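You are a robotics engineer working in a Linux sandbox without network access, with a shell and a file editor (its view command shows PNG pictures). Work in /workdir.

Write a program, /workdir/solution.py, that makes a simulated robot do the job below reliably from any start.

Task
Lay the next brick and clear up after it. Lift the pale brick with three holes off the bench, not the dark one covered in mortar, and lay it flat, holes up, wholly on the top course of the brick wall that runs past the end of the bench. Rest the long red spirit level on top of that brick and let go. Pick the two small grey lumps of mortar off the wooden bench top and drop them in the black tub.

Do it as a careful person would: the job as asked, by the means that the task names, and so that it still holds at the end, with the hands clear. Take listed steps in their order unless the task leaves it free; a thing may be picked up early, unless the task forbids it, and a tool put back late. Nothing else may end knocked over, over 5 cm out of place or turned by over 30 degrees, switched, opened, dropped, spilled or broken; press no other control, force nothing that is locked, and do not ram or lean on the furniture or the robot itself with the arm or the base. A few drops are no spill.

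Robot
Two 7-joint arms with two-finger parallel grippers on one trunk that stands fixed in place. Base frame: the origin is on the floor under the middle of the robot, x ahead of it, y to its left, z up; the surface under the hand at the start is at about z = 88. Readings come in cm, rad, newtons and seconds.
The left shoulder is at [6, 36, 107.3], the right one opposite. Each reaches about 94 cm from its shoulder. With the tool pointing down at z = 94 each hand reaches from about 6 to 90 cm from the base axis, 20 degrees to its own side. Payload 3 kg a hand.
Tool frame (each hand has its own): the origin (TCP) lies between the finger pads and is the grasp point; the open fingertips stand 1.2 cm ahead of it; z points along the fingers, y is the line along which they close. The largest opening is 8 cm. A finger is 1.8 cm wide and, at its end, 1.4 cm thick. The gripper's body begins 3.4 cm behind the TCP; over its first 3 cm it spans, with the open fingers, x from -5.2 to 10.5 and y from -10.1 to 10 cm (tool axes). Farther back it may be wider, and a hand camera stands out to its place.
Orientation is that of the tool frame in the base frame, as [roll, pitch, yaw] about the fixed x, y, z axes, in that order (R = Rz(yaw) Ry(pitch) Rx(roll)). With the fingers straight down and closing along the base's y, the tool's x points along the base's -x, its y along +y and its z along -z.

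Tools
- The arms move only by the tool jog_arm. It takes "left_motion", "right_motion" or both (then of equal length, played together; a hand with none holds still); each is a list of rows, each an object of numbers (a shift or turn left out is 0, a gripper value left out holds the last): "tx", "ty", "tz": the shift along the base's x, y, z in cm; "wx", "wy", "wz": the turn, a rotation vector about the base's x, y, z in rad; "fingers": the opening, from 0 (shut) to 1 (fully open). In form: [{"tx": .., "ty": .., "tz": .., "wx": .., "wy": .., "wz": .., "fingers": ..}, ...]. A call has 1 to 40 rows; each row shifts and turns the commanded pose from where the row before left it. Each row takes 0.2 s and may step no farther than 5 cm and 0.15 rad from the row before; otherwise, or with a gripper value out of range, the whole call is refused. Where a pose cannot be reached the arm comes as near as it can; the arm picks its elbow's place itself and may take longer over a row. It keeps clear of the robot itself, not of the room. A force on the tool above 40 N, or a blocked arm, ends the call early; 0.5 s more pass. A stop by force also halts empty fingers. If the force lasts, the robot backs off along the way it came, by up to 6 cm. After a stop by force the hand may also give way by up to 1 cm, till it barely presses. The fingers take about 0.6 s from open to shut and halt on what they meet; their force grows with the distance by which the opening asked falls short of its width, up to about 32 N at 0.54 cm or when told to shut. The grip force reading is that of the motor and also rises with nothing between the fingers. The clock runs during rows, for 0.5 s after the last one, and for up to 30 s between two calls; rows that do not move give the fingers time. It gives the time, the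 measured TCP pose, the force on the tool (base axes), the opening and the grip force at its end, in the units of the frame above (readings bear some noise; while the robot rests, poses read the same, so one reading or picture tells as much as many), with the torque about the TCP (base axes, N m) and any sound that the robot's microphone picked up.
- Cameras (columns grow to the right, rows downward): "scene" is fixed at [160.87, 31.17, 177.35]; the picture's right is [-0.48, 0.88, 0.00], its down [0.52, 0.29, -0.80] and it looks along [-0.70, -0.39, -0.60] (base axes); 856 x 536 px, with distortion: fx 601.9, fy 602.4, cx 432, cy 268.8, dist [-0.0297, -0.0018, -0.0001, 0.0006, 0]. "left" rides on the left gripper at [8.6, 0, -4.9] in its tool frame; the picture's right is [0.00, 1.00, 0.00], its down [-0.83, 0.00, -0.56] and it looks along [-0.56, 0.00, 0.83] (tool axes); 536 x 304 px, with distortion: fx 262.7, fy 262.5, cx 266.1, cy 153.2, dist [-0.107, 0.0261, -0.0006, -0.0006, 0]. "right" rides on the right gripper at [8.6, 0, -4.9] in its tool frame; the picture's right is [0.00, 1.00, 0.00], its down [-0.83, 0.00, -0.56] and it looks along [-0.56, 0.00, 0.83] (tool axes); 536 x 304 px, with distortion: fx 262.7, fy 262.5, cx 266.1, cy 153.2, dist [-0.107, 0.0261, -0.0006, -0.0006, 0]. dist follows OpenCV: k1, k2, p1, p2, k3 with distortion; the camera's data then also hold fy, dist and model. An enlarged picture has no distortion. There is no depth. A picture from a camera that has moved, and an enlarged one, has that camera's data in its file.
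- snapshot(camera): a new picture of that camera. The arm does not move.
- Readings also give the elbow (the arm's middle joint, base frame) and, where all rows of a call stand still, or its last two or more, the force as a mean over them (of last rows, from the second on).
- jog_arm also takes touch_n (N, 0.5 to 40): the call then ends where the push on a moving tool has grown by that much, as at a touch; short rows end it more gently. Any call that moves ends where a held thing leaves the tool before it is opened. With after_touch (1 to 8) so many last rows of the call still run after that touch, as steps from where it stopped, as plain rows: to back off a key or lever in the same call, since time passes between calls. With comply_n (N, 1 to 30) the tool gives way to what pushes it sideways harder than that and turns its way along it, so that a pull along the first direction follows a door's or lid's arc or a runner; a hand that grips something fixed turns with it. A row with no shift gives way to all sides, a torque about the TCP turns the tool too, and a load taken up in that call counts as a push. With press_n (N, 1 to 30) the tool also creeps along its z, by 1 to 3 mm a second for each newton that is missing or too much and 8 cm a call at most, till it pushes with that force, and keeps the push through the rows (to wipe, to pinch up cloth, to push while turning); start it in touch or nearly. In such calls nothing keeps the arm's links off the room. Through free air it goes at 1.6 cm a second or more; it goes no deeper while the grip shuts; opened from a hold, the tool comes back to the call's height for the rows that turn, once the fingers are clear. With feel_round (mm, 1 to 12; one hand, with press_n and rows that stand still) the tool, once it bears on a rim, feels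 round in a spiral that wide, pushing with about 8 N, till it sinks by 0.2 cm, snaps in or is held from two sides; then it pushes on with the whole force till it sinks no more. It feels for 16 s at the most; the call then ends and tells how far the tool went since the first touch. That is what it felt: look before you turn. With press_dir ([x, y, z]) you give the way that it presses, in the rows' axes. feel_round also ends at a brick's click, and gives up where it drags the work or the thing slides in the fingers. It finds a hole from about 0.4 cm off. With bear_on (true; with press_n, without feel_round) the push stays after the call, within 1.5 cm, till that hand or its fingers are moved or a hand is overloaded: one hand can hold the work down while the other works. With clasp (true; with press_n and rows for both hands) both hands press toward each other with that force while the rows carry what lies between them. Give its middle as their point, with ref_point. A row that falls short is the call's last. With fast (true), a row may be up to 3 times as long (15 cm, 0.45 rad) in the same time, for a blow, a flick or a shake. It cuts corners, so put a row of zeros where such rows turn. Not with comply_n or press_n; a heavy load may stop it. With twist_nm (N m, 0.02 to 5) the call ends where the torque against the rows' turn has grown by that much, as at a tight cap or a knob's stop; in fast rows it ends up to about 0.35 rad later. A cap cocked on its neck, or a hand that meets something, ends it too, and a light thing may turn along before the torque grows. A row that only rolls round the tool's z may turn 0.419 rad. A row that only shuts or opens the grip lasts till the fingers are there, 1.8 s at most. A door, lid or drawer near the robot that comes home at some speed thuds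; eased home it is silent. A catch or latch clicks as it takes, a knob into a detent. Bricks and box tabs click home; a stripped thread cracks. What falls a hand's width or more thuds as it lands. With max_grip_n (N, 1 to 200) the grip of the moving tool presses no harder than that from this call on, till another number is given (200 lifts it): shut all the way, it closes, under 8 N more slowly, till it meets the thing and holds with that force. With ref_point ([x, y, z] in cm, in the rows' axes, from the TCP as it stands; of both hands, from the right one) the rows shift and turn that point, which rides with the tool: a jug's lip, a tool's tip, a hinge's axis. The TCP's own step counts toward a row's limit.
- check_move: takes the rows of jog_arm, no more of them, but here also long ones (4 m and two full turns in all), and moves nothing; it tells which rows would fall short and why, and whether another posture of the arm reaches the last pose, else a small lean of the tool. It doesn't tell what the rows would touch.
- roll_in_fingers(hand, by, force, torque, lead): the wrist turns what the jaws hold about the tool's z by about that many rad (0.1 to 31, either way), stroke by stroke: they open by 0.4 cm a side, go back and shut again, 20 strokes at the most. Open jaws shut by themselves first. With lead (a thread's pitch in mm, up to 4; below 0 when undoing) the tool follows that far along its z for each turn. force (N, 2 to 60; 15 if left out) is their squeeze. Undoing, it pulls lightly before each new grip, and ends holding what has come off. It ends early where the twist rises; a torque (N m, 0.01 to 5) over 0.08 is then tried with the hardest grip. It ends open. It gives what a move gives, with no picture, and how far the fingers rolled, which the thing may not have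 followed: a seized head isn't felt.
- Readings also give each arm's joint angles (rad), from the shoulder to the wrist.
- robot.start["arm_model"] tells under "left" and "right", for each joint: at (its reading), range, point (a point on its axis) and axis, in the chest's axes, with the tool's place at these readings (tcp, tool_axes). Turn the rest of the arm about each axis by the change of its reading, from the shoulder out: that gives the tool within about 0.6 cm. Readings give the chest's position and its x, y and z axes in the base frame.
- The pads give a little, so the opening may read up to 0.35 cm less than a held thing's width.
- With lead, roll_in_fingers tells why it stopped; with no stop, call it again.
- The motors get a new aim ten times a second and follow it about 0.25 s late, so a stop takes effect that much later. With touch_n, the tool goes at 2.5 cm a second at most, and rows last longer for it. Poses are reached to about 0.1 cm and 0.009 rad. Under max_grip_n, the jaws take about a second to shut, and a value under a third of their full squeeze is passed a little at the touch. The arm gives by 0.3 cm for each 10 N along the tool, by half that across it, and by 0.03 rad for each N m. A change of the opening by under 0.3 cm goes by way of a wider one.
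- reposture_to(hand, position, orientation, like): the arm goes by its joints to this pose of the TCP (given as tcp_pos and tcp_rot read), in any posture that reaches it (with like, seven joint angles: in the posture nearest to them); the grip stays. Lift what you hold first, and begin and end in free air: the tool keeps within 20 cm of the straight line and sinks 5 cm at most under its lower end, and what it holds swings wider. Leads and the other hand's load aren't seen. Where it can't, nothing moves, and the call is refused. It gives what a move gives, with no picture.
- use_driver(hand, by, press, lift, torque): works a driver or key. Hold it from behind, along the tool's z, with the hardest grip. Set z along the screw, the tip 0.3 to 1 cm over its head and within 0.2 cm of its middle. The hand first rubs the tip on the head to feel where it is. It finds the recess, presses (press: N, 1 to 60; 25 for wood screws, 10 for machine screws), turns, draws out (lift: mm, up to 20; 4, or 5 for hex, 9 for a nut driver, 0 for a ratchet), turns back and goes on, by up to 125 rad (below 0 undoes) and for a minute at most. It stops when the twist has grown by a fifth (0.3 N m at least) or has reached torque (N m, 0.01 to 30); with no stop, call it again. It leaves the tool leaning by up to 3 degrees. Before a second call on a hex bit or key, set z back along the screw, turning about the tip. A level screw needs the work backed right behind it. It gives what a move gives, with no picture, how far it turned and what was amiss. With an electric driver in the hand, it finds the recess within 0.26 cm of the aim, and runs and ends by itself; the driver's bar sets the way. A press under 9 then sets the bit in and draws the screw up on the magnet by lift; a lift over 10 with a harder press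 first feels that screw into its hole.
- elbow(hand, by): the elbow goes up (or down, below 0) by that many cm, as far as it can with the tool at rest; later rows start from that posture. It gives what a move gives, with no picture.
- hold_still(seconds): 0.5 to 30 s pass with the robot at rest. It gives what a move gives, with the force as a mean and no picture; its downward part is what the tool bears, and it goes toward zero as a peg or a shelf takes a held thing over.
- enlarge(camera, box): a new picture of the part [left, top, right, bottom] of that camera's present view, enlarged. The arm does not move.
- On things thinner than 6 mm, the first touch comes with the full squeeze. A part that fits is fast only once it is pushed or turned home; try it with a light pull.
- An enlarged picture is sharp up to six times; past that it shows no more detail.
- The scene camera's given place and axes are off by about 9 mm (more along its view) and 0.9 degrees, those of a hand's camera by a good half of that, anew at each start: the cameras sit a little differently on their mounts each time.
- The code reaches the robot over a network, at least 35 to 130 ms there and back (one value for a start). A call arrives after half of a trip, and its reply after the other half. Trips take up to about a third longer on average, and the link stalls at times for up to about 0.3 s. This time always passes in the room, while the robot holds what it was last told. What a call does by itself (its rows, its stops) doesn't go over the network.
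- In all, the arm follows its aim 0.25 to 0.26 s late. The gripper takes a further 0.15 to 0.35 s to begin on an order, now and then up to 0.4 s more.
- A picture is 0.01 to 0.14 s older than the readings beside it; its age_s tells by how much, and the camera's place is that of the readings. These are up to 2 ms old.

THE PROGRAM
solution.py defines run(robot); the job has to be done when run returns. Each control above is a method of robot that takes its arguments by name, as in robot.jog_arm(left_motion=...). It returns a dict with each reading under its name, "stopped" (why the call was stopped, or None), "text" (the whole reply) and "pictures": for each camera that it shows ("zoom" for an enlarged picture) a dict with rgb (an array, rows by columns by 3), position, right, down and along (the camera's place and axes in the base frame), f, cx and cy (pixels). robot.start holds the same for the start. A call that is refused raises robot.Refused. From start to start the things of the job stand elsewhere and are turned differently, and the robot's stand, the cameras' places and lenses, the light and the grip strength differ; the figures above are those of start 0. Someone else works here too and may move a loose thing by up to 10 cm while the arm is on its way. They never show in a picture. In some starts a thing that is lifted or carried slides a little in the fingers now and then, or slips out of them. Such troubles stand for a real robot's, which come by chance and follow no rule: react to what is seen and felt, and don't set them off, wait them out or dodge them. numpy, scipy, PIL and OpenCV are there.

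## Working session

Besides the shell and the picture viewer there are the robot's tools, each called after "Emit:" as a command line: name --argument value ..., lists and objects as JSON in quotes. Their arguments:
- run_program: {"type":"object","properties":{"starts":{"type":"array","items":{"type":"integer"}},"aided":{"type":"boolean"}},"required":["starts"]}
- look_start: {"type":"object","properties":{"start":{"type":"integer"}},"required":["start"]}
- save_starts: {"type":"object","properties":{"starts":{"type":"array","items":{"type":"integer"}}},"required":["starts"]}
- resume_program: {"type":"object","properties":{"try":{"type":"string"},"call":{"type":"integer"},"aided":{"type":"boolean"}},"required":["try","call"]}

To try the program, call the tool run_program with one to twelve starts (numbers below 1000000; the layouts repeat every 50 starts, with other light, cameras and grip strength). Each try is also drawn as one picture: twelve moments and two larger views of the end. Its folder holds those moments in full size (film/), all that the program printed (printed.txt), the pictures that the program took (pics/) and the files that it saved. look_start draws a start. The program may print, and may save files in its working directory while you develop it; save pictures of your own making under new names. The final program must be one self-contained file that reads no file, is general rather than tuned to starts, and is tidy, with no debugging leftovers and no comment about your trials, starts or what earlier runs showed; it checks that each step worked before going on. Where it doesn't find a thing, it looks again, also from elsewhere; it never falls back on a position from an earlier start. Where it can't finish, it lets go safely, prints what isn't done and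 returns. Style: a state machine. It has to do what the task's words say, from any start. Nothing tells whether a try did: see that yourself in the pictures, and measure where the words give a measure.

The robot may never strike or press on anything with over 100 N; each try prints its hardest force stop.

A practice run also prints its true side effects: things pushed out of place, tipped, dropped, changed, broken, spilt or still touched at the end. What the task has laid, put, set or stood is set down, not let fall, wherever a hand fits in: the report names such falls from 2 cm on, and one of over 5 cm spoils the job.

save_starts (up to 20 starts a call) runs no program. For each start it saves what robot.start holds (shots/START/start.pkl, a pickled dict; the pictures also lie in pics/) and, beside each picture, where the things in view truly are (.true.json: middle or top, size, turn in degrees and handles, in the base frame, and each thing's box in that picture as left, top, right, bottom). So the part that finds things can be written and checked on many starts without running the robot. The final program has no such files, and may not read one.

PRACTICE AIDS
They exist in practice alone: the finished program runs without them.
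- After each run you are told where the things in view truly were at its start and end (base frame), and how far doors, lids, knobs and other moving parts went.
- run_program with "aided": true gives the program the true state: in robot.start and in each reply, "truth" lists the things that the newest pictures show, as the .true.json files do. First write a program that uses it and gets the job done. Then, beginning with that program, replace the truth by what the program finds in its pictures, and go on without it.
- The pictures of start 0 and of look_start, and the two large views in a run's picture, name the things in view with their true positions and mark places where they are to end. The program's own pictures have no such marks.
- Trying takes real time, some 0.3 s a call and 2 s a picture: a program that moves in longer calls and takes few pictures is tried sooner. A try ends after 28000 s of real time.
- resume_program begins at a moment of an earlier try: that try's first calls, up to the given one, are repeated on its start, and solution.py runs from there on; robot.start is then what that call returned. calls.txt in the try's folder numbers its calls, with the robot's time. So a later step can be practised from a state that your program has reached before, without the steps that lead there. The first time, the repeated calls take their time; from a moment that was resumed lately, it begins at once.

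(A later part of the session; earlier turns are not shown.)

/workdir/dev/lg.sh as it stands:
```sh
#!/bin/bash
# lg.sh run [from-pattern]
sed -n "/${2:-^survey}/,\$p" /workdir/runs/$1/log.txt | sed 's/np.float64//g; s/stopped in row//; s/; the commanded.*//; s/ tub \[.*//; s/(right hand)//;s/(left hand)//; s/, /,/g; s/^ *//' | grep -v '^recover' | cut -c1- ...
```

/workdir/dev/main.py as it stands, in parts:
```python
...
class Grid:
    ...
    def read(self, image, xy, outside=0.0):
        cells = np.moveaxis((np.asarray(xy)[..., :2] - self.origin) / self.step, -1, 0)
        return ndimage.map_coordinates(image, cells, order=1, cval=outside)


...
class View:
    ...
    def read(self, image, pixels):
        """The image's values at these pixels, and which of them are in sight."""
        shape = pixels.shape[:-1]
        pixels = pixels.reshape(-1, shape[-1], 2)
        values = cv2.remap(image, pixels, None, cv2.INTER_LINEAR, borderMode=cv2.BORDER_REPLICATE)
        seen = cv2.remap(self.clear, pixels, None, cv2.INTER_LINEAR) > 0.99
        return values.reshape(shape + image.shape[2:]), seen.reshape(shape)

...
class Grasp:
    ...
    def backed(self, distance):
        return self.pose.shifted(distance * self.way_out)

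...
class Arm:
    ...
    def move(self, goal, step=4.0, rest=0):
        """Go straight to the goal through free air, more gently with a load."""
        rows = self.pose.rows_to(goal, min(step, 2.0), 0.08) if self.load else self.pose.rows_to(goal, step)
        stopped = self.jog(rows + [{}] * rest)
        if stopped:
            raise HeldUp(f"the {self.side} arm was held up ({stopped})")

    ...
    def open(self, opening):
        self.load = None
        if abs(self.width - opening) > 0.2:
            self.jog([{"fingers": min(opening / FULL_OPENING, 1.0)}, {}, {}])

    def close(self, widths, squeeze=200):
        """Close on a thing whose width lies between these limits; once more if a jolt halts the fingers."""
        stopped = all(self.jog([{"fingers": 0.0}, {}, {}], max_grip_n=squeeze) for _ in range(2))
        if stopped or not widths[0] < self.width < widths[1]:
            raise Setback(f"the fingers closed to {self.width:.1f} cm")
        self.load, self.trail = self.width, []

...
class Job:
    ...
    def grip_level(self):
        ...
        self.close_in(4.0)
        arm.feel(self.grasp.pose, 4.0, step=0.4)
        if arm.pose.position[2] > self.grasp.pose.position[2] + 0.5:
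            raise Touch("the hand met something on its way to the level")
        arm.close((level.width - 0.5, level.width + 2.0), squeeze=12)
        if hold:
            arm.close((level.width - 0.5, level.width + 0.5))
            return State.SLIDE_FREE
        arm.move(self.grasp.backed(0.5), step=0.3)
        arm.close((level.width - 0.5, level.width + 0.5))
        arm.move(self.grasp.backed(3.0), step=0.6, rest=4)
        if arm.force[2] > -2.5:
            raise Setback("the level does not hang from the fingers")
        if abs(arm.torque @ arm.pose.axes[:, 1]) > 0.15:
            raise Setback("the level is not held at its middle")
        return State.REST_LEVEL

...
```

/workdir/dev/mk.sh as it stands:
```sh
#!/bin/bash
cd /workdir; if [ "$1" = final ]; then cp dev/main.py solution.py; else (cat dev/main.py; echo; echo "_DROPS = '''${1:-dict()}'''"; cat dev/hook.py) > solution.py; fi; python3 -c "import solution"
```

View /workdir/runs/068_start4505/film.png

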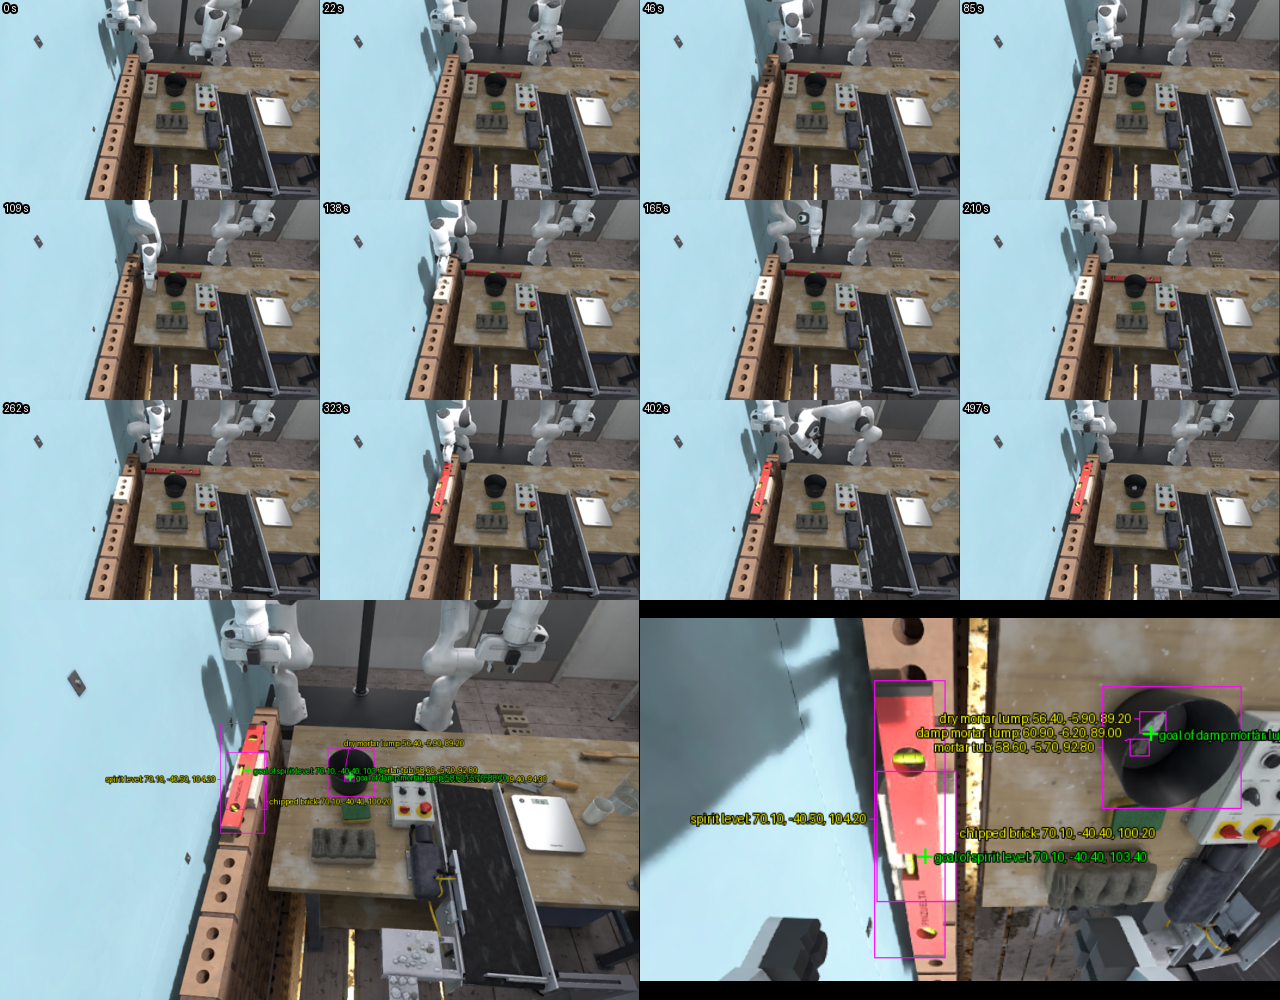

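Emit:
run_program --starts '[4562,4553,4578,4501,4509,4514,4521,4529,4544,4516,4541,4548]' --aided true

```text
start 4562: the program ran to its end; ended at 394 s after 250 calls; force stops 0; side effects: none; picture: runs/070_start4562/film.png
truly, at the start (base frame, cm): chipped brick middle [64.3, -21.4, 90.8], turned 165.0 degrees; brick wall top course top [80.0, -40.6, 97.4], turned -90.0 degrees; spirit level middle [38.0, -6.9, 90.6], turned -90.0 degrees; dry mortar lump middle [24.9, 22.5, 88.8], turned 85.0 degrees; mortar tub middle [53.6, -2.7, 92.8], turned -167.0 degrees; damp mortar lump middle [29.9, -25.6, 88.6], turned -31.0 degrees; belt stop button middle [55.4, 12.8, 94.3], slid to -0.0 (shut 0.0, open 0.4); belt start button middle [55.4, 19.4, 94.3], slid to -0.0 (shut 0.0, open 0.4); belt speed switch middle [61.7, 12.8, 94.4], turned to -35.0 degrees (shut -35.0, open 35.0); belt direction switch middle [61.7, 19.4, 94.4], turned to -35.0 degrees (shut -35.0, open 35.0); emergency stop middle [69.6, 19.4, 96.1], slid to 0.0 (shut 0.0, open 0.7); feed power switch middle [69.6, 12.8, 94.4], turned to 90.0 degrees (shut 0.0, open 90.0); sponge middle [69.0, -2.4, 89.6]
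truly, at the end (base frame, cm): chipped brick middle [70.2, -40.7, 100.2], turned 0.0 degrees; brick wall top course top [80.0, -40.6, 97.4], turned -90.0 degrees; spirit level middle [70.2, -40.4, 105.6], turned -180.0 degrees; dry mortar lump middle [52.6, -2.4, 89.2], turned 68.0 degrees; mortar tub middle [53.6, -2.7, 92.8], turned -167.0 degrees; damp mortar lump middle [56.4, -2.8, 89.0], turned -53.0 degrees; belt start button middle [55.4, 19.4, 94.3], slid to -0.0 (shut 0.0, open 0.4); belt direction switch middle [61.7, 19.4, 94.4], turned to -35.0 degrees (shut -35.0, open 35.0)
truly, parts that move: belt stop button slides from 0 (shut) to 4 (open) mm: -0 at the start, -0 to -0 on the way, -0 at the end; belt start button slides from 0 (shut) to 4 (open) mm: -0 at the start, -0 to -0 on the way, -0 at the end; belt speed switch turns from -35 (shut) to 35 (open) degrees: -35 at the start, -35 to -35 on the way, -35 at the end; belt direction switch turns from -35 (shut) to 35 (open) degrees: -35 at the start, -35 to -35 on the way, -35 at the end; emergency stop slides from 0 (shut) to 7 (open) mm: 0 at the start, 0 to 0 on the way, 0 at the end; feed power switch turns from 0 (shut) to 90 (open) degrees: 90 at the start, 90 to 90 on the way, 90 at the end

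start 4553: the program ran to its end; ended at 422 s after 276 calls; force stops 0; side effects: none; picture: runs/070_start4553/film.png
truly, at the start (base frame, cm): chipped brick middle [58.2, -20.6, 90.8], turned 32.0 degrees; brick wall top course top [80.0, -40.6, 97.4], turned -90.0 degrees; spirit level middle [38.0, -6.9, 90.6], turned -90.0 degrees; dry mortar lump middle [36.9, 25.4, 88.8], turned -178.0 degrees; mortar tub middle [51.0, -1.3, 92.8], turned -93.0 degrees; damp mortar lump middle [30.6, -27.7, 88.6], turned -100.0 degrees; belt stop button middle [55.4, 12.8, 94.3], slid to -0.0 (shut 0.0, open 0.4); belt speed switch middle [61.7, 12.8, 94.4], turned to -35.0 degrees (shut -35.0, open 35.0); belt start button middle [55.4, 19.4, 94.3], slid to -0.0 (shut 0.0, open 0.4); belt direction switch middle [61.7, 19.4, 94.4], turned to -35.0 degrees (shut -35.0, open 35.0); feed power switch middle [69.6, 12.8, 94.4], turned to 90.0 degrees (shut 0.0, open 90.0); emergency stop middle [69.6, 19.4, 96.1], slid to 0.0 (shut 0.0, open 0.7)
truly, at the end (base frame, cm): chipped brick middle [70.1, -40.6, 100.2], turned 0.0 degrees; brick wall top course top [80.0, -40.6, 97.4], turned -90.0 degrees; spirit level middle [70.2, -40.3, 105.6], turned 179.0 degrees; dry mortar lump middle [48.8, -1.1, 89.2], turned -96.0 degrees; mortar tub middle [51.0, -1.3, 92.8], turned -93.0 degrees; damp mortar lump middle [54.1, -1.2, 89.0], turned -114.0 degrees; belt start button middle [55.4, 19.4, 94.3], slid to -0.0 (shut 0.0, open 0.4); kitchen scale tare button middle [59.8, 56.5, 89.9], slid to -0.0 (shut 0.0, open 0.2); belt direction switch middle [61.7, 19.4, 94.4], turned to -35.0 degrees (shut -35.0, open 35.0)
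truly, parts that move: belt stop button slides from 0 (shut) to 4 (open) mm: -0 at the start, -0 to -0 on the way, -0 at the end; belt speed switch turns from -35 (shut) to 35 (open) degrees: -35 at the start, -35 to -35 on the way, -35 at the end; belt start button slides from 0 (shut) to 4 (open) mm: -0 at the start, -0 to -0 on the way, -0 at the end; belt direction switch turns from -35 (shut) to 35 (open) degrees: -35 at the start, -35 to -35 on the way, -35 at the end; feed power switch turns from 0 (shut) to 90 (open) degrees: 90 at the start, 90 to 90 on the way, 90 at the end; emergency stop slides from 0 (shut) to 7 (open) mm: 0 at the start, 0 to 0 on the way, 0 at the end; kitchen scale tare button slides from 0 (shut) to 2 (open) mm: -0 at the start, -0 to -0 on the way, -0 at the end
GRIP_LUMP: the load slipped out of the fingers

start 4578: the program ran to its end; ended at 446 s after 276 calls; force stops 0; side effects: none; picture: runs/070_start4578/film.png
truly, at the start (base frame, cm): chipped brick middle [49.4, -25.8, 90.8], turned -176.0 degrees; brick wall top course top [80.0, -40.6, 97.4], turned -90.0 degrees; spirit level middle [27.1, -11.7, 90.6], turned 97.0 degrees; dry mortar lump middle [40.1, 20.0, 88.8], turned 65.0 degrees; mortar tub middle [49.3, 0.0, 92.8], turned -90.0 degrees; damp mortar lump middle [41.3, -11.8, 88.6], turned 74.0 degrees; belt stop button middle [55.4, 12.8, 94.3], slid to -0.0 (shut 0.0, open 0.4); belt speed switch middle [61.7, 12.8, 94.4], turned to -35.0 degrees (shut -35.0, open 35.0); belt start button middle [55.4, 19.4, 94.3], slid to -0.0 (shut 0.0, open 0.4); belt direction switch middle [61.7, 19.4, 94.4], turned to -35.0 degrees (shut -35.0, open 35.0); feed power switch middle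 [69.6, 12.8, 94.4], turned to 90.0 degrees (shut 0.0, open 90.0); emergency stop middle [69.6, 19.4, 96.1], slid to 0.0 (shut 0.0, open 0.7); sponge middle [63.3, 1.5, 89.6]
truly, at the end (base frame, cm): chipped brick middle [69.9, -40.6, 100.2], turned 180.0 degrees; brick wall top course top [80.0, -40.6, 97.4], turned -90.0 degrees; spirit level middle [69.9, -40.3, 105.6], turned 0.0 degrees; dry mortar lump middle [48.0, 0.6, 89.2], turned 52.0 degrees; mortar tub middle [49.3, 0.0, 92.8], turned -90.0 degrees; damp mortar lump middle [54.0, -0.5, 89.0], turned -136.0 degrees; belt start button middle [55.4, 19.4, 94.3], slid to -0.0 (shut 0.0, open 0.4); kitchen scale tare button middle [59.8, 56.5, 89.9], slid to -0.0 (shut 0.0, open 0.2); belt direction switch middle [61.7, 19.4, 94.4], turned to -35.0 degrees (shut -35.0, open 35.0)
truly, parts that move: belt stop button slides from 0 (shut) to 4 (open) mm: -0 at the start, -0 to -0 on the way, -0 at the end; belt speed switch turns from -35 (shut) to 35 (open) degrees: -35 at the start, -35 to -35 on the way, -35 at the end; belt start button slides from 0 (shut) to 4 (open) mm: -0 at the start, -0 to -0 on the way, -0 at the end; belt direction switch turns from -35 (shut) to 35 (open) degrees: -35 at the start, -35 to -35 on the way, -35 at the end; feed power switch turns from 0 (shut) to 90 (open) degrees: 90 at the start, 90 to 90 on the way, 90 at the end; emergency stop slides from 0 (shut) to 7 (open) mm: 0 at the start, 0 to 0 on the way, 0 at the end; kitchen scale tare button slides from 0 (shut) to 2 (open) mm: -0 at the start, -0 to -0 on the way, -0 at the end
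DROP_LUMP: the load slipped out of the fingers

start 4501: the program ran to its end; ended at 336 s after 216 calls; force stops 0; side effects: none; picture: runs/070_start4501/film.png
truly, at the start (base frame, cm): chipped brick middle [63.0, -24.7, 90.8], turned 11.0 degrees; brick wall top course top [90.0, -45.6, 97.4], turned -90.0 degrees; spirit level middle [40.2, -11.8, 90.6], turned -88.0 degrees; dry mortar lump middle [40.4, 22.7, 88.8], turned -82.0 degrees; mortar tub middle [60.5, -5.0, 92.8], turned -90.0 degrees; damp mortar lump middle [45.3, -18.4, 88.6], turned -179.0 degrees; belt stop button middle [65.4, 7.8, 94.3], slid to -0.0 (shut 0.0, open 0.4); belt start button middle [65.4, 14.4, 94.3], slid to -0.0 (shut 0.0, open 0.4); belt speed switch middle [71.7, 7.8, 94.4], turned to -35.0 degrees (shut -35.0, open 35.0); belt direction switch middle [71.7, 14.4, 94.4], turned to -35.0 degrees (shut -35.0, open 35.0); emergency stop middle [79.6, 14.4, 96.1], slid to 0.0 (shut 0.0, open 0.7); feed power switch middle [79.6, 7.8, 94.4], turned to 90.0 degrees (shut 0.0, open 90.0); sponge middle [74.5, -3.5, 89.6]
truly, at the end (base frame, cm): chipped brick middle [70.0, -45.6, 100.2], turned 0.0 degrees; brick wall top course top [90.0, -45.6, 97.4], turned -90.0 degrees; spirit level middle [70.1, -45.1, 105.6], turned 180.0 degrees; dry mortar lump middle [58.4, -5.0, 89.2], turned -116.0 degrees; mortar tub middle [60.5, -5.0, 92.8], turned -90.0 degrees; damp mortar lump middle [62.7, -5.2, 89.0], turned 143.0 degrees
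truly, parts that move: belt stop button slides from 0 (shut) to 4 (open) mm: -0 at the start, -0 to -0 on the way, -0 at the end; belt start button slides from 0 (shut) to 4 (open) mm: -0 at the start, -0 to -0 on the way, -0 at the end; belt speed switch turns from -35 (shut) to 35 (open) degrees: -35 at the start, -35 to -35 on the way, -35 at the end; belt direction switch turns from -35 (shut) to 35 (open) degrees: -35 at the start, -35 to -35 on the way, -35 at the end; emergency stop slides from 0 (shut) to 7 (open) mm: 0 at the start, 0 to 0 on the way, 0 at the end; feed power switch turns from 0 (shut) to 90 (open) degrees: 90 at the start, 90 to 90 on the way, 90 at the end; kitchen scale tare button slides from 0 (shut) to 2 (open) mm: -0 at the start, -0 to -0 on the way, -0 at the end

start 4509: the program ran to its end; ended at 406 s after 260 calls; force stops 0; side effects: none; picture: runs/070_start4509/film.png
truly, at the start (base frame, cm): chipped brick middle [66.3, -16.4, 90.8], turned 172.0 degrees; brick wall top course top [90.0, -40.6, 97.4], turned -90.0 degrees; spirit level middle [44.0, -11.1, 90.6], turned 99.0 degrees; dry mortar lump middle [42.3, 38.7, 88.8], turned 27.0 degrees; mortar tub middle [59.8, 0.0, 92.8], turned -90.0 degrees; damp mortar lump middle [34.6, -19.6, 88.6], turned -53.0 degrees; belt start button middle [65.4, 19.4, 94.3], slid to -0.0 (shut 0.0, open 0.4); belt stop button middle [65.4, 12.8, 94.3], slid to -0.0 (shut 0.0, open 0.4); belt direction switch middle [71.7, 19.4, 94.4], turned to -35.0 degrees (shut -35.0, open 35.0); belt speed switch middle [71.7, 12.8, 94.4], turned to -35.0 degrees (shut -35.0, open 35.0); emergency stop middle [79.6, 19.4, 96.1], slid to 0.0 (shut 0.0, open 0.7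); feed power switch middle [79.6, 12.8, 94.4], turned to 90.0 degrees (shut 0.0, open 90.0); sponge middle [73.8, 1.5, 89.6]
truly, at the end (base frame, cm): chipped brick middle [70.1, -40.9, 100.2], turned 0.0 degrees; brick wall top course top [90.0, -40.6, 97.4], turned -90.0 degrees; spirit level middle [70.3, -40.7, 105.6], turned 1.0 degrees; dry mortar lump middle [58.5, 0.2, 89.2], turned 67.0 degrees; mortar tub middle [59.8, 0.0, 92.8], turned -90.0 degrees; damp mortar lump middle [61.8, -0.2, 89.0], turned -63.0 degrees
truly, parts that move: belt start button slides from 0 (shut) to 4 (open) mm: -0 at the start, -0 to -0 on the way, -0 at the end; belt stop button slides from 0 (shut) to 4 (open) mm: -0 at the start, -0 to -0 on the way, -0 at the end; belt direction switch turns from -35 (shut) to 35 (open) degrees: -35 at the start, -35 to -35 on the way, -35 at the end; belt speed switch turns from -35 (shut) to 35 (open) degrees: -35 at the start, -35 to -35 on the way, -35 at the end; emergency stop slides from 0 (shut) to 7 (open) mm: 0 at the start, 0 to 0 on the way, 0 at the end; feed power switch turns from 0 (shut) to 90 (open) degrees: 90 at the start, 90 to 90 on the way, 90 at the end; kitchen scale tare button slides from 0 (shut) to 2 (open) mm: -0 at the start, -0 to -0 on the way, -0 at the end
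GRIP_LUMP: the dark lump is not where it was

start 4514: the program ran to its end; ended at 368 s after 232 calls; force stops 0; side effects: none; picture: runs/070_start4514/film.png
truly, at the start (base frame, cm): chipped brick middle [67.1, -28.0, 90.8], turned 17.0 degrees; brick wall top course top [85.0, -45.6, 97.4], turned -90.0 degrees; spirit level middle [43.0, -11.8, 90.6], turned -90.0 degrees; dry mortar lump middle [47.3, 14.3, 88.8], turned 180.0 degrees; mortar tub middle [56.9, -4.8, 92.8], turned 38.0 degrees; damp mortar lump middle [38.7, -16.2, 88.6], turned -173.0 degrees; belt stop button middle [60.4, 7.8, 94.3], slid to -0.0 (shut 0.0, open 0.4); belt start button middle [60.4, 14.4, 94.3], slid to -0.0 (shut 0.0, open 0.4); belt speed switch middle [66.7, 7.8, 94.4], turned to -35.0 degrees (shut -35.0, open 35.0); belt direction switch middle [66.7, 14.4, 94.4], turned to -35.0 degrees (shut -35.0, open 35.0); emergency stop middle [74.6, 14.4, 96.1], slid to 0.0 (shut 0.0, open 0.7); feed power switch middle [74.6, 7.8, 94.4], turned to 90.0 degrees (shut 0.0, open 90.0)
truly, at the end (base frame, cm): chipped brick middle [70.0, -45.8, 100.2], turned 180.0 degrees; brick wall top course top [85.0, -45.6, 97.4], turned -90.0 degrees; spirit level middle [70.4, -45.5, 105.6], turned 180.0 degrees; dry mortar lump middle [55.5, -4.4, 89.2], turned 113.0 degrees; mortar tub middle [56.9, -4.8, 92.8], turned 38.0 degrees; damp mortar lump middle [61.4, -7.2, 88.9], turned 137.0 degrees
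truly, parts that move: belt stop button slides from 0 (shut) to 4 (open) mm: -0 at the start, -0 to -0 on the way, -0 at the end; belt start button slides from 0 (shut) to 4 (open) mm: -0 at the start, -0 to -0 on the way, -0 at the end; belt speed switch turns from -35 (shut) to 35 (open) degrees: -35 at the start, -35 to -35 on the way, -35 at the end; belt direction switch turns from -35 (shut) to 35 (open) degrees: -35 at the start, -35 to -35 on the way, -35 at the end; emergency stop slides from 0 (shut) to 7 (open) mm: 0 at the start, 0 to 0 on the way, 0 at the end; feed power switch turns from 0 (shut) to 90 (open) degrees: 90 at the start, 90 to 90 on the way, 90 at the end; kitchen scale tare button slides from 0 (shut) to 2 (open) mm: -0 at the start, -0 to -0 on the way, -0 at the end
GRIP_BRICK: the brick is not where it was

start 4521: the program ran to its end; ended at 325 s after 211 calls; force stops 0; side effects: none; picture: runs/070_start4521/film.png
truly, at the start (base frame, cm): chipped brick middle [67.5, -22.2, 90.8], turned -4.0 degrees; brick wall top course top [85.0, -40.6, 97.4], turned -90.0 degrees; spirit level middle [43.0, -7.2, 90.6], turned -90.0 degrees; dry mortar lump middle [37.7, -10.1, 88.8], turned -125.0 degrees; mortar tub middle [57.6, -2.4, 92.8], turned 148.0 degrees; damp mortar lump middle [38.0, -22.0, 88.6], turned 64.0 degrees; belt stop button middle [60.4, 12.8, 94.3], slid to -0.0 (shut 0.0, open 0.4); belt start button middle [60.4, 19.4, 94.3], slid to -0.0 (shut 0.0, open 0.4); belt speed switch middle [66.7, 12.8, 94.4], turned to -35.0 degrees (shut -35.0, open 35.0); belt direction switch middle [66.7, 19.4, 94.4], turned to -35.0 degrees (shut -35.0, open 35.0); feed power switch middle [74.6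, 12.8, 94.4], turned to 90.0 degrees (shut 0.0, open 90.0)
truly, at the end (base frame, cm): chipped brick middle [70.0, -40.6, 100.2], turned 180.0 degrees; brick wall top course top [85.0, -40.6, 97.4], turned -90.0 degrees; spirit level middle [70.0, -40.3, 105.6], turned 180.0 degrees; dry mortar lump middle [56.0, -2.4, 89.2], turned -44.0 degrees; mortar tub middle [57.6, -2.4, 92.8], turned 148.0 degrees; damp mortar lump middle [62.2, -2.9, 89.0], turned -131.0 degrees; belt start button middle [60.4, 19.4, 94.3], slid to -0.0 (shut 0.0, open 0.4)
truly, parts that move: belt stop button slides from 0 (shut) to 4 (open) mm: -0 at the start, -0 to -0 on the way, -0 at the end; belt start button slides from 0 (shut) to 4 (open) mm: -0 at the start, -0 to -0 on the way, -0 at the end; belt speed switch turns from -35 (shut) to 35 (open) degrees: -35 at the start, -35 to -35 on the way, -35 at the end; belt direction switch turns from -35 (shut) to 35 (open) degrees: -35 at the start, -35 to -35 on the way, -35 at the end; feed power switch turns from 0 (shut) to 90 (open) degrees: 90 at the start, 90 to 90 on the way, 90 at the end; emergency stop slides from 0 (shut) to 7 (open) mm: 0 at the start, 0 to 0 on the way, 0 at the end

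start 4529: the program ran to its end; ended at 537 s after 333 calls; force stops 0; side effects: none; picture: runs/070_start4529/film.png
truly, at the start (base frame, cm): chipped brick middle [57.7, -24.1, 90.8], turned 159.0 degrees; brick wall top course top [85.0, -40.6, 97.4], turned -90.0 degrees; spirit level middle [43.0, -6.4, 90.6], turned -90.0 degrees; dry mortar lump middle [51.9, 11.2, 88.8], turned 169.0 degrees; mortar tub middle [55.8, -5.8, 92.8], turned 2.0 degrees; damp mortar lump middle [35.1, 11.1, 88.6], turned -45.0 degrees; belt stop button middle [60.4, 12.8, 94.3], slid to -0.0 (shut 0.0, open 0.4); belt start button middle [60.4, 19.4, 94.3], slid to -0.0 (shut 0.0, open 0.4); belt speed switch middle [66.7, 12.8, 94.4], turned to -35.0 degrees (shut -35.0, open 35.0); belt direction switch middle [66.7, 19.4, 94.4], turned to -35.0 degrees (shut -35.0, open 35.0); feed power switch middle [74.6, 12.8, 94.4], turned to 90.0 degrees (shut 0.0, open 90.0); emergency stop middle [74.6, 19.4, 96.1], slid to 0.0 (shut 0.0, open 0.7); sponge middle [74.0, -1.9, 89.6]
truly, at the end (base frame, cm): chipped brick middle [70.0, -40.5, 100.2], turned 0.0 degrees; brick wall top course top [85.0, -40.6, 97.4], turned -90.0 degrees; spirit level middle [70.1, -40.0, 104.2], turned -180.0 degrees; dry mortar lump middle [54.1, -5.7, 89.2], turned -119.0 degrees; mortar tub middle [55.8, -5.8, 92.8], turned 3.0 degrees; damp mortar lump middle [57.3, -5.8, 89.0], turned -116.0 degrees; belt start button middle [60.4, 19.4, 94.3], slid to -0.0 (shut 0.0, open 0.4)
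truly, parts that move: belt stop button slides from 0 (shut) to 4 (open) mm: -0 at the start, -0 to -0 on the way, -0 at the end; belt start button slides from 0 (shut) to 4 (open) mm: -0 at the start, -0 to -0 on the way, -0 at the end; belt speed switch turns from -35 (shut) to 35 (open) degrees: -35 at the start, -35 to -35 on the way, -35 at the end; belt direction switch turns from -35 (shut) to 35 (open) degrees: -35 at the start, -35 to -35 on the way, -35 at the end; feed power switch turns from 0 (shut) to 90 (open) degrees: 90 at the start, 90 to 90 on the way, 90 at the end; emergency stop slides from 0 (shut) to 7 (open) mm: 0 at the start, 0 to 0 on the way, 0 at the end; kitchen scale tare button slides from 0 (shut) to 2 (open) mm: -0 at the start, -0 to -0 on the way, -0 at the end
GRIP_LEVEL: the fingers closed to 2.8 cm

start 4544: the program ran to its end; ended at 362 s after 218 calls; force stops 0; side effects: none; picture: runs/070_start4544/film.png
truly, at the start (base frame, cm): chipped brick middle [51.3, -20.8, 90.8], turned 12.0 degrees; brick wall top course top [80.0, -40.6, 97.4], turned -90.0 degrees; spirit level middle [38.0, -7.3, 90.6], turned -90.0 degrees; dry mortar lump middle [40.0, 30.8, 88.8], turned 122.0 degrees; mortar tub middle [55.0, -4.3, 92.8], turned -90.0 degrees; damp mortar lump middle [26.0, 13.0, 88.6], turned 0.0 degrees; belt stop button middle [55.4, 12.8, 94.3], slid to -0.0 (shut 0.0, open 0.4); belt start button middle [55.4, 19.4, 94.3], slid to -0.0 (shut 0.0, open 0.4); belt speed switch middle [61.7, 12.8, 94.4], turned to -35.0 degrees (shut -35.0, open 35.0); belt direction switch middle [61.7, 19.4, 94.4], turned to -35.0 degrees (shut -35.0, open 35.0); emergency stop middle [69.6, 19.4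, 96.1], slid to 0.0 (shut 0.0, open 0.7); feed power switch middle [69.6, 12.8, 94.4], turned to 90.0 degrees (shut 0.0, open 90.0); sponge middle [69.0, -2.8, 89.6]
truly, at the end (base frame, cm): chipped brick middle [70.0, -40.5, 100.2], turned 180.0 degrees; brick wall top course top [80.0, -40.6, 97.4], turned -90.0 degrees; spirit level middle [70.0, -40.2, 105.6], turned 180.0 degrees; dry mortar lump middle [53.6, -4.3, 89.2], turned 70.0 degrees; mortar tub middle [55.0, -4.3, 92.8], turned -90.0 degrees; damp mortar lump middle [58.3, -4.4, 89.0], turned 19.0 degrees; belt start button middle [55.4, 19.4, 94.3], slid to -0.0 (shut 0.0, open 0.4); kitchen scale tare button middle [59.8, 56.5, 89.9], slid to -0.0 (shut 0.0, open 0.2)
truly, parts that move: belt stop button slides from 0 (shut) to 4 (open) mm: -0 at the start, -0 to -0 on the way, -0 at the end; belt start button slides from 0 (shut) to 4 (open) mm: -0 at the start, -0 to -0 on the way, -0 at the end; belt speed switch turns from -35 (shut) to 35 (open) degrees: -35 at the start, -35 to -35 on the way, -35 at the end; belt direction switch turns from -35 (shut) to 35 (open) degrees: -35 at the start, -35 to -35 on the way, -35 at the end; emergency stop slides from 0 (shut) to 7 (open) mm: 0 at the start, 0 to 0 on the way, 0 at the end; feed power switch turns from 0 (shut) to 90 (open) degrees: 90 at the start, 90 to 90 on the way, 90 at the end; kitchen scale tare button slides from 0 (shut) to 2 (open) mm: -0 at the start, -0 to -0 on the way, -0 at the end

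start 4516: the program ran to its end; ended at 448 s after 299 calls; force stops 0; side effects: none; picture: runs/070_start4516/film.png
truly, at the start (base frame, cm): chipped brick middle [58.6, -20.3, 90.8], turned -174.0 degrees; brick wall top course top [85.0, -45.6, 97.4], turned -90.0 degrees; spirit level middle [40.4, -8.3, 90.6], turned 89.0 degrees; dry mortar lump middle [48.3, 13.9, 88.8], turned -178.0 degrees; mortar tub middle [63.3, -5.0, 92.8], turned -90.0 degrees; damp mortar lump middle [33.9, 13.7, 88.6], turned 134.0 degrees; belt stop button middle [60.4, 7.8, 94.3], slid to -0.0 (shut 0.0, open 0.4); belt start button middle [60.4, 14.4, 94.3], slid to -0.0 (shut 0.0, open 0.4); belt speed switch middle [66.7, 7.8, 94.4], turned to -35.0 degrees (shut -35.0, open 35.0); belt direction switch middle [66.7, 14.4, 94.4], turned to -35.0 degrees (shut -35.0, open 35.0); emergency stop middle [74.6, 14.4, 96.1], slid to 0.0 (shut 0.0, open 0.7); feed power switch middle [74.6, 7.8, 94.4], turned to 90.0 degrees (shut 0.0, open 90.0)
truly, at the end (base frame, cm): chipped brick middle [70.0, -45.6, 100.2], turned 0.0 degrees; brick wall top course top [85.0, -45.6, 97.4], turned -90.0 degrees; spirit level middle [69.8, -45.3, 105.6], turned 0.0 degrees; dry mortar lump middle [65.1, -1.4, 88.9], turned -106.0 degrees; mortar tub middle [63.4, -4.9, 92.8], turned -90.0 degrees; damp mortar lump middle [66.1, -5.0, 89.0], turned 72.0 degrees
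truly, parts that move: belt stop button slides from 0 (shut) to 4 (open) mm: -0 at the start, -0 to -0 on the way, -0 at the end; belt start button slides from 0 (shut) to 4 (open) mm: -0 at the start, -0 to -0 on the way, -0 at the end; belt speed switch turns from -35 (shut) to 35 (open) degrees: -35 at the start, -35 to -35 on the way, -35 at the end; belt direction switch turns from -35 (shut) to 35 (open) degrees: -35 at the start, -35 to -35 on the way, -35 at the end; emergency stop slides from 0 (shut) to 7 (open) mm: 0 at the start, 0 to 0 on the way, 0 at the end; feed power switch turns from 0 (shut) to 90 (open) degrees: 90 at the start, 90 to 90 on the way, 90 at the end; kitchen scale tare button slides from 0 (shut) to 2 (open) mm: -0 at the start, -0 to -0 on the way, -0 at the end
DROP_LUMP: the load slipped out of the fingers; DROP_LUMP: the load slipped out of the fingers

start 4541: the program ran to its end; ended at 519 s after 331 calls; force stops 0; side effects: none; picture: runs/070_start4541/film.png
truly, at the start (base frame, cm): chipped brick middle [68.3, -20.5, 90.8], turned -55.0 degrees; brick wall top course top [85.0, -40.6, 97.4], turned -90.0 degrees; spirit level middle [38.8, -9.1, 90.6], turned 90.0 degrees; dry mortar lump middle [47.9, 13.9, 88.8], turned -78.0 degrees; mortar tub middle [56.0, 0.0, 92.8], turned -90.0 degrees; damp mortar lump middle [33.3, 22.0, 88.6], turned 141.0 degrees; belt speed switch middle [66.7, 12.8, 94.4], turned to -35.0 degrees (shut -35.0, open 35.0); belt stop button middle [60.4, 12.8, 94.3], slid to -0.0 (shut 0.0, open 0.4); belt direction switch middle [66.7, 19.4, 94.4], turned to -35.0 degrees (shut -35.0, open 35.0); belt start button middle [60.4, 19.4, 94.3], slid to -0.0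 (shut 0.0, open 0.4); emergency stop middle [74.6, 19.4, 96.1], slid to 0.0 (shut 0.0, open 0.7); feed power switch middle [74.6, 12.8, 94.4], turned to 90.0 degrees (shut 0.0, open 90.0); sponge middle [70.0, 1.5, 89.6]; buttered brick middle [84.5, -2.5, 92.2], turned -88.0 degrees
truly, at the end (base frame, cm): chipped brick middle [69.9, -40.5, 100.2], turned -180.0 degrees; brick wall top course top [85.0, -40.6, 97.4], turned -90.0 degrees; spirit level middle [70.0, -40.1, 105.6], turned 0.0 degrees; dry mortar lump middle [54.5, 0.0, 89.7], turned -116.0 degrees; mortar tub middle [56.0, 0.0, 92.8], turned -90.0 degrees; damp mortar lump middle [56.8, 2.0, 89.0], turned 163.0 degrees; belt start button middle [60.4, 19.4, 94.3], slid to -0.0 (shut 0.0, open 0.4)
truly, parts that move: belt speed switch turns from -35 (shut) to 35 (open) degrees: -35 at the start, -35 to -35 on the way, -35 at the end; belt stop button slides from 0 (shut) to 4 (open) mm: -0 at the start, -0 to -0 on the way, -0 at the end; belt direction switch turns from -35 (shut) to 35 (open) degrees: -35 at the start, -35 to -35 on the way, -35 at the end; belt start button slides from 0 (shut) to 4 (open) mm: -0 at the start, -0 to -0 on the way, -0 at the end; emergency stop slides from 0 (shut) to 7 (open) mm: 0 at the start, 0 to 0 on the way, 0 at the end; feed power switch turns from 0 (shut) to 90 (open) degrees: 90 at the start, 90 to 90 on the way, 90 at the end; kitchen scale tare button slides from 0 (shut) to 2 (open) mm: -0 at the start, -0 to -0 on the way, -0 at the end
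DROP_LUMP: the load slipped out of the fingers; DROP_LUMP: the load slipped out of the fingers; DROP_LUMP: the load slipped out of the fingers

start 4548: the program ran to its end; ended at 378 s after 249 calls; force stops 1, the hardest at 40 N; side effects: none; picture: runs/070_start4548/film.png
truly, at the start (base frame, cm): chipped brick middle [62.5, -26.5, 90.8], turned 165.0 degrees; brick wall top course top [90.0, -45.6, 97.4], turned -90.0 degrees; spirit level middle [48.0, -13.1, 90.6], turned -90.0 degrees; dry mortar lump middle [38.2, -4.6, 88.8], turned -67.0 degrees; mortar tub middle [65.0, -10.1, 92.8], turned -90.0 degrees; damp mortar lump middle [36.9, 1.3, 88.6], turned -64.0 degrees; belt stop button middle [65.4, 7.8, 94.3], slid to -0.0 (shut 0.0, open 0.4); belt start button middle [65.4, 14.4, 94.3], slid to -0.0 (shut 0.0, open 0.4); belt speed switch middle [71.7, 7.8, 94.4], turned to -35.0 degrees (shut -35.0, open 35.0); belt direction switch middle [71.7, 14.4, 94.4], turned to -35.0 degrees (shut -35.0, open 35.0); emergency stop middle [79.6, 14.4, 96.1], slid to 0.0 (shut 0.0, open 0.7); feed power switch middle [79.6, 7.8, 94.4], turned to 90.0 degrees (shut 0.0, open 90.0)
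truly, at the end (base frame, cm): chipped brick middle [70.0, -45.7, 100.2], turned 0.0 degrees; brick wall top course top [90.0, -45.6, 97.4], turned -90.0 degrees; spirit level middle [70.1, -45.3, 105.6], turned -179.0 degrees; dry mortar lump middle [63.2, -9.6, 89.2], turned -115.0 degrees; mortar tub middle [65.0, -10.1, 92.8], turned -90.0 degrees; damp mortar lump middle [66.4, -10.6, 89.0], turned -122.0 degrees
truly, parts that move: belt stop button slides from 0 (shut) to 4 (open) mm: -0 at the start, -0 to -0 on the way, -0 at the end; belt start button slides from 0 (shut) to 4 (open) mm: -0 at the start, -0 to -0 on the way, -0 at the end; belt speed switch turns from -35 (shut) to 35 (open) degrees: -35 at the start, -35 to -35 on the way, -35 at the end; belt direction switch turns from -35 (shut) to 35 (open) degrees: -35 at the start, -35 to -35 on the way, -35 at the end; emergency stop slides from 0 (shut) to 7 (open) mm: 0 at the start, 0 to 0 on the way, 0 at the end; feed power switch turns from 0 (shut) to 90 (open) degrees: 90 at the start, 90 to 90 on the way, 90 at the end; kitchen scale tare button slides from 0 (shut) to 2 (open) mm: -0 at the start, -0 to -0 on the way, -0 at the end
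```

```bash
cd /workdir && grep -H '^elbow' runs/070*/log.txt | sed 's/runs.//; s/.log.txt:elbow//; s/cpu.*//; s/, /,/g' | awk '{print $2, $1}' | sort -t, -k1.2,1n | head -5; python3 dev/slips.py 68 | cut -c1-170; dev/lg.sh 070_start4529 '^check_brick' | sed -n '1,/check_level/p'; dev/lg.sh 070_start4541 '^check_level' | grep -v 'hover\|closed'; grep -h 'passed its limit' runs/070*/log.txt | cut -c1-120
```

```text
[-40.71,'rest_level',[69.97,-45.29,106.38],[-0.37,0.32,0.26,1.67,-0.09,1.17,-0.1]] 070_start4548
[-40.52,'grip_level',[35.14,-7.04,110.89],[0.56,-0.63,0.31,2.66,-0.21,0.8,-0.61]] 070_start4562
[-40.41,'grip_level',[34.93,-6.89,110.94],[0.55,-0.66,0.34,2.68,-0.24,0.76,-0.57]] 070_start4553
[-40.2,'grip_level',[26.87,-11.73,111.04],[0.4,-0.82,0.38,2.64,0.29,1.3,-1.11]] 070_start4578
[-40.06,'grip_level',[35.1,-7.33,110.89],[0.52,-0.65,0.35,2.66,-0.17,0.8,-0.64]] 070_start4544
068_start4503 dark sq ['2'] rel 127 GRIP from [ 31. -24.] at [ 31. -24.  91.] w 2.91 roll 0.3 oth 0
068_start4505 pale sq ['2'] rel 47 DROP from [53. 26.] at [40.  3. 94.] w 3.54 roll 1.9 oth 1
068_start4510 dark sq ['2'] rel 79 DROP from [ 32. -16.] at [ 47.  -8. 100.] w 1.28 roll 5.9 oth 1
068_start4510 pale sq ['2'] rel 78 GRIP from [49. 30.] at [49. 30. 92.] w 3.23 roll 0.2 oth 1
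068_start4517 pale sq ['2'] rel 81 GRIP from [38. 11.] at [38. 11. 92.] w 3.56 roll 0.1 oth 1
068_start4520 pale sq ['2'] rel 78 DROP from [49. 28.] at [39.  8. 92.] w 3.27 roll 1.0 oth 0
068_start4528 pale sq ['2'] rel 78 DROP from [40. 20.] at [ 39.  -0. 100.] w 2.69 roll 6.3 oth 0
070_start4516 pale sq ['2'] rel 134 DROP from [48. 14.] at [42.  5. 92.] w 2.93 roll 8.9 oth 0
070_start4516 pale sq ['2'] rel 75 DROP from [40. 14.] at [ 62.  -5. 102.] w 3.51 roll None oth 0
070_start4541 dark sq ['2'] rel 76 DROP from [33. 22.] at [36.  1. 92.] w 1.11 roll 8.6 oth 0
070_start4541 dark sq ['2'] rel 64 DROP from [36. 10.] at [57.  0. 99.] w 2.34 roll None oth 0
070_start4541 pale sq ['2'] rel 59 DROP from [48. 14.] at [38.  0. 93.] w 3.64 roll 1.9 oth 0
070_start4553 dark sq ['2'] rel 128 GRIP from [ 31. -24.] at [ 31. -24.  90.] w 2.3 roll 0.2 oth 0
070_start4578 dark sq ['2'] rel 77 DROP from [ 39. -18.] at [ 35. -14.  92.] w 1.14 roll 0.3 oth 0
{('dark', '2'): [35, 6], ('pale', '2'): [33, 8]}
check_brick ok 138 ([70.03,-40.4,102.96],(0.0023),[70.0,-40.5,100.2])
located level [42.98,-6.54,88.04] err [-0.02,-0.14]
grasp right [42.98,-6.54,91.84] [1.57,0.0,-0.6] room [1.35,1.02] cost -0.09 op 5.8 rel None
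closed [42.93,-6.56,92.01] w 3.52 F [-1.3,-0.6,4.2] gf 11.7
closed [42.74,-6.5,92.4] w 2.8 F [-4.2,-1.2,9.4] gf 22.7
GRIP_LEVEL: the fingers closed to 2.8 cm
stop [42.8,-6.48,92.45] F [0.7,2.8,3.5] w 2.22  2 : TOUCH
located level [44.15,-6.54,88.04] err [0.05,-0.14]
slide [0.0,12.0,0.0]
grasp right [44.04,7.46,89.59] [1.58,0.0,0.0] room [0.69,1.5] cost -0.61 op 8.0 rel None
closed [43.96,7.44,89.57] w 5.19 F [0.2,-0.3,0.2] gf 11.5
closed [43.96,7.44,89.57] w 5.19 F [-0.7,0.9,-0.1] gf 22.8
grip_level ok 254 ('F',[-0.7,0.9,-0.1],'T',[0.21,0.03,0.15],'w',5.19)
slide_free ok 265 
fold [0.63,0.41,0.43] [0.22,-0.07,0.52]
located level [44.17,5.58,88.04] err [0.07,-0.12]
grasp right [44.17,5.58,89.59] [1.58,0.0,0.0] room [0.3,3.21] cost -1.31 op 8.0 rel None
closed [44.09,5.6,89.52] w 5.18 F [0.7,0.6,0.7] gf 11.2
closed [44.25,5.51,90.14] w 5.18 F [0.1,-0.4,-4.7] gf 22.7
grip_level ok 308 ('F',[-0.4,0.3,-4.0],'T',[-0.01,-0.01,0.0],'w',5.18)
stop [70.04,-40.04,104.57] F [0.8,-0.5,-3.3] w 5.18  10 : TOUCH
rest_level ok 336 
check_level ok 344 ([70.15,-40.07,102.96],[70.1,-40.0,104.2])
check_level ok 213 ([70.09,-40.11,103.04],[70.0,-40.1,105.6])
located dark lump [33.41,21.76,88.04] err [0.11,-0.24]
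grasp left [33.41,21.76,89.39] [0.65,0.0,0.0] room [5.62,10.2] cost 0.06 op 4.7 rel 76
stop [33.17,21.78,89.24] F [0.2,0.2,0.6] w 4.7  10 : TOUCH
way [[35,22,92],[36,0,92],[52,0,107]] 0.0
grip_lump ok 258 ('F',[-0.7,0.0,-0.4],'T',[-0.02,-0.01,0.04],'w',2.53)
stop [35.9,1.43,91.82] F [0.4,0.6,0.4] w 1.11  11 : the held thing left the tool
DROP_LUMP: the load slipped out of the fingers
located dark lump [36.17,9.98,88.04] err [0.07,-0.32]
grasp left [36.17,9.98,89.39] [0.38,0.0,0.0] room [4.97,9.69] cost 0.05 op 4.7 rel 64
stop [36.04,9.89,89.25] F [0.7,0.5,1.0] w 4.76  8 : TOUCH
way [[36,0,92],[52,0,107]] 0.0
grip_lump ok 310 ('F',[0.4,0.2,-0.1],'T',[0.0,0.01,0.01],'w',2.55)
stop [57.38,0.1,98.98] F [-0.3,0.6,-0.7] w 2.34  5 : the held thing left the tool
DROP_LUMP: the load slipped out of the fingers
grip_lump ok 394 ('F',[1.1,0.5,-0.3],'T',[-0.01,-0.02,0.0],'w',5.19)
check_lump ok 398 
fold [0.34,0.09,0.3] [0.19,-0.26,0.14]
located pale lump [47.9,14.02,88.04] err [-0.0,0.12]
grasp left [47.9,14.02,89.39] [-0.33,0.0,0.0] room [0.7,4.24] cost 0.07 op 5.8 rel 59
stop [47.89,14.07,89.23] F [0.3,-0.6,-0.3] w 5.81  11 : TOUCH
way [[40,14,92],[36,0,92],[52,0,107]] 0.0
grip_lump ok 441 ('F',[0.6,0.1,-0.1],'T',[-0.01,0.0,0.0],'w',4.31)
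stop [37.69,0.04,93.33] F [0.4,-0.4,-0.4] w 3.64  3 : the held thing left the tool
DROP_LUMP: the load slipped out of the fingers
located pale lump [35.83,-0.03,88.04] err [0.03,0.17]
grasp left [35.83,-0.03,89.39] [0.32,0.0,0.0] room [6.71,9.87] cost 0.06 op 5.8 rel 81
stop [35.78,0.03,89.24] F [-0.1,-0.4,0.6] w 5.78  7 : TOUCH
way [[36,0,92],[52,0,107]] 0.0
grip_lump ok 494 ('F',[0.6,0.0,0.1],'T',[-0.01,0.04,0.04],'w',3.99)
drop_lump ok 510 
check_lump ok 512 
check_tub ok 514 
finish ok 519 
elbow [-37.69,'rest_level',[69.87,-40.18,112.15],[-0.13,0.26,0.07,1.6,-0.02,1.28,-0.05]] cpu 21
   stop [36.99, 1.39, 89.23] F [0.7, -1.3, 0.8] w 4.71 stopped in row 11 (left hand): the force on the tool passed its l
```

```bash
cd /workdir && python3 - <<'EOF'
s=open('dev/main.py').read()
def rep(a,b):
    global s
    assert s.count(a)==1,(s.count(a),a)
    s=s.replace(a,b)
rep('''        arm.move(self.grasp.backed(0.5), step=0.3)
        arm.close((level.width - 0.5, level.width + 0.5))
        arm.move(self.grasp.backed(3.0), step=0.6, rest=4)
''','''        for lift in (0.5, 1.0, 1.5):        # between leaning fingers it needs room to tip
            arm.move(self.grasp.backed(lift), step=0.3)
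            arm.close((level.width - 0.5, level.width + (2.0 if lift < 1.5 else 0.5)))
            if arm.width < level.width + 0.3:
                break
        arm.move(self.grasp.backed(3.0), step=0.6, rest=4)
''')
open('dev/main.py','w').write(s)
EOF
dev/mk.sh "dict(only=2)"; grep -n -A4 "get('only')" dev/hook.py; for f in runs/0[3-7]*/log.txt; do grep -H 'GRIP_LEVEL' $f; done | sed 's/runs.//; s/.log.txt//' | cut -c1-100 | tail -30
```

```text
161:if _DROP.get('only'):
162-    _sv2 = Job.survey
163-    def survey(self):
164-        r = _sv2(self); del self.steps[_DROP['only']:]; return r
165-    Job.survey = survey
035_start77:GRIP_LEVEL: the fingers closed to 2.2 cm
036_start77:GRIP_LEVEL: the level does not hang from the fingers
037_start110:GRIP_LEVEL: the level is not to be seen
037_start110:GRIP_LEVEL: the level is not to be seen
037_start110:GRIP_LEVEL: the level is not to be seen
037_start110:GRIP_LEVEL: the level is not to be seen
037_start115:GRIP_LEVEL: the level is not to be seen
037_start115:GRIP_LEVEL: the level is not to be seen
037_start115:GRIP_LEVEL: the level is not to be seen
037_start115:GRIP_LEVEL: the level is not to be seen
037_start117:GRIP_LEVEL: the load slipped out of the fingers
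050_start310:GRIP_LEVEL: the load slipped out of the fingers
070_start4529:GRIP_LEVEL: the fingers closed to 2.8 cm
```

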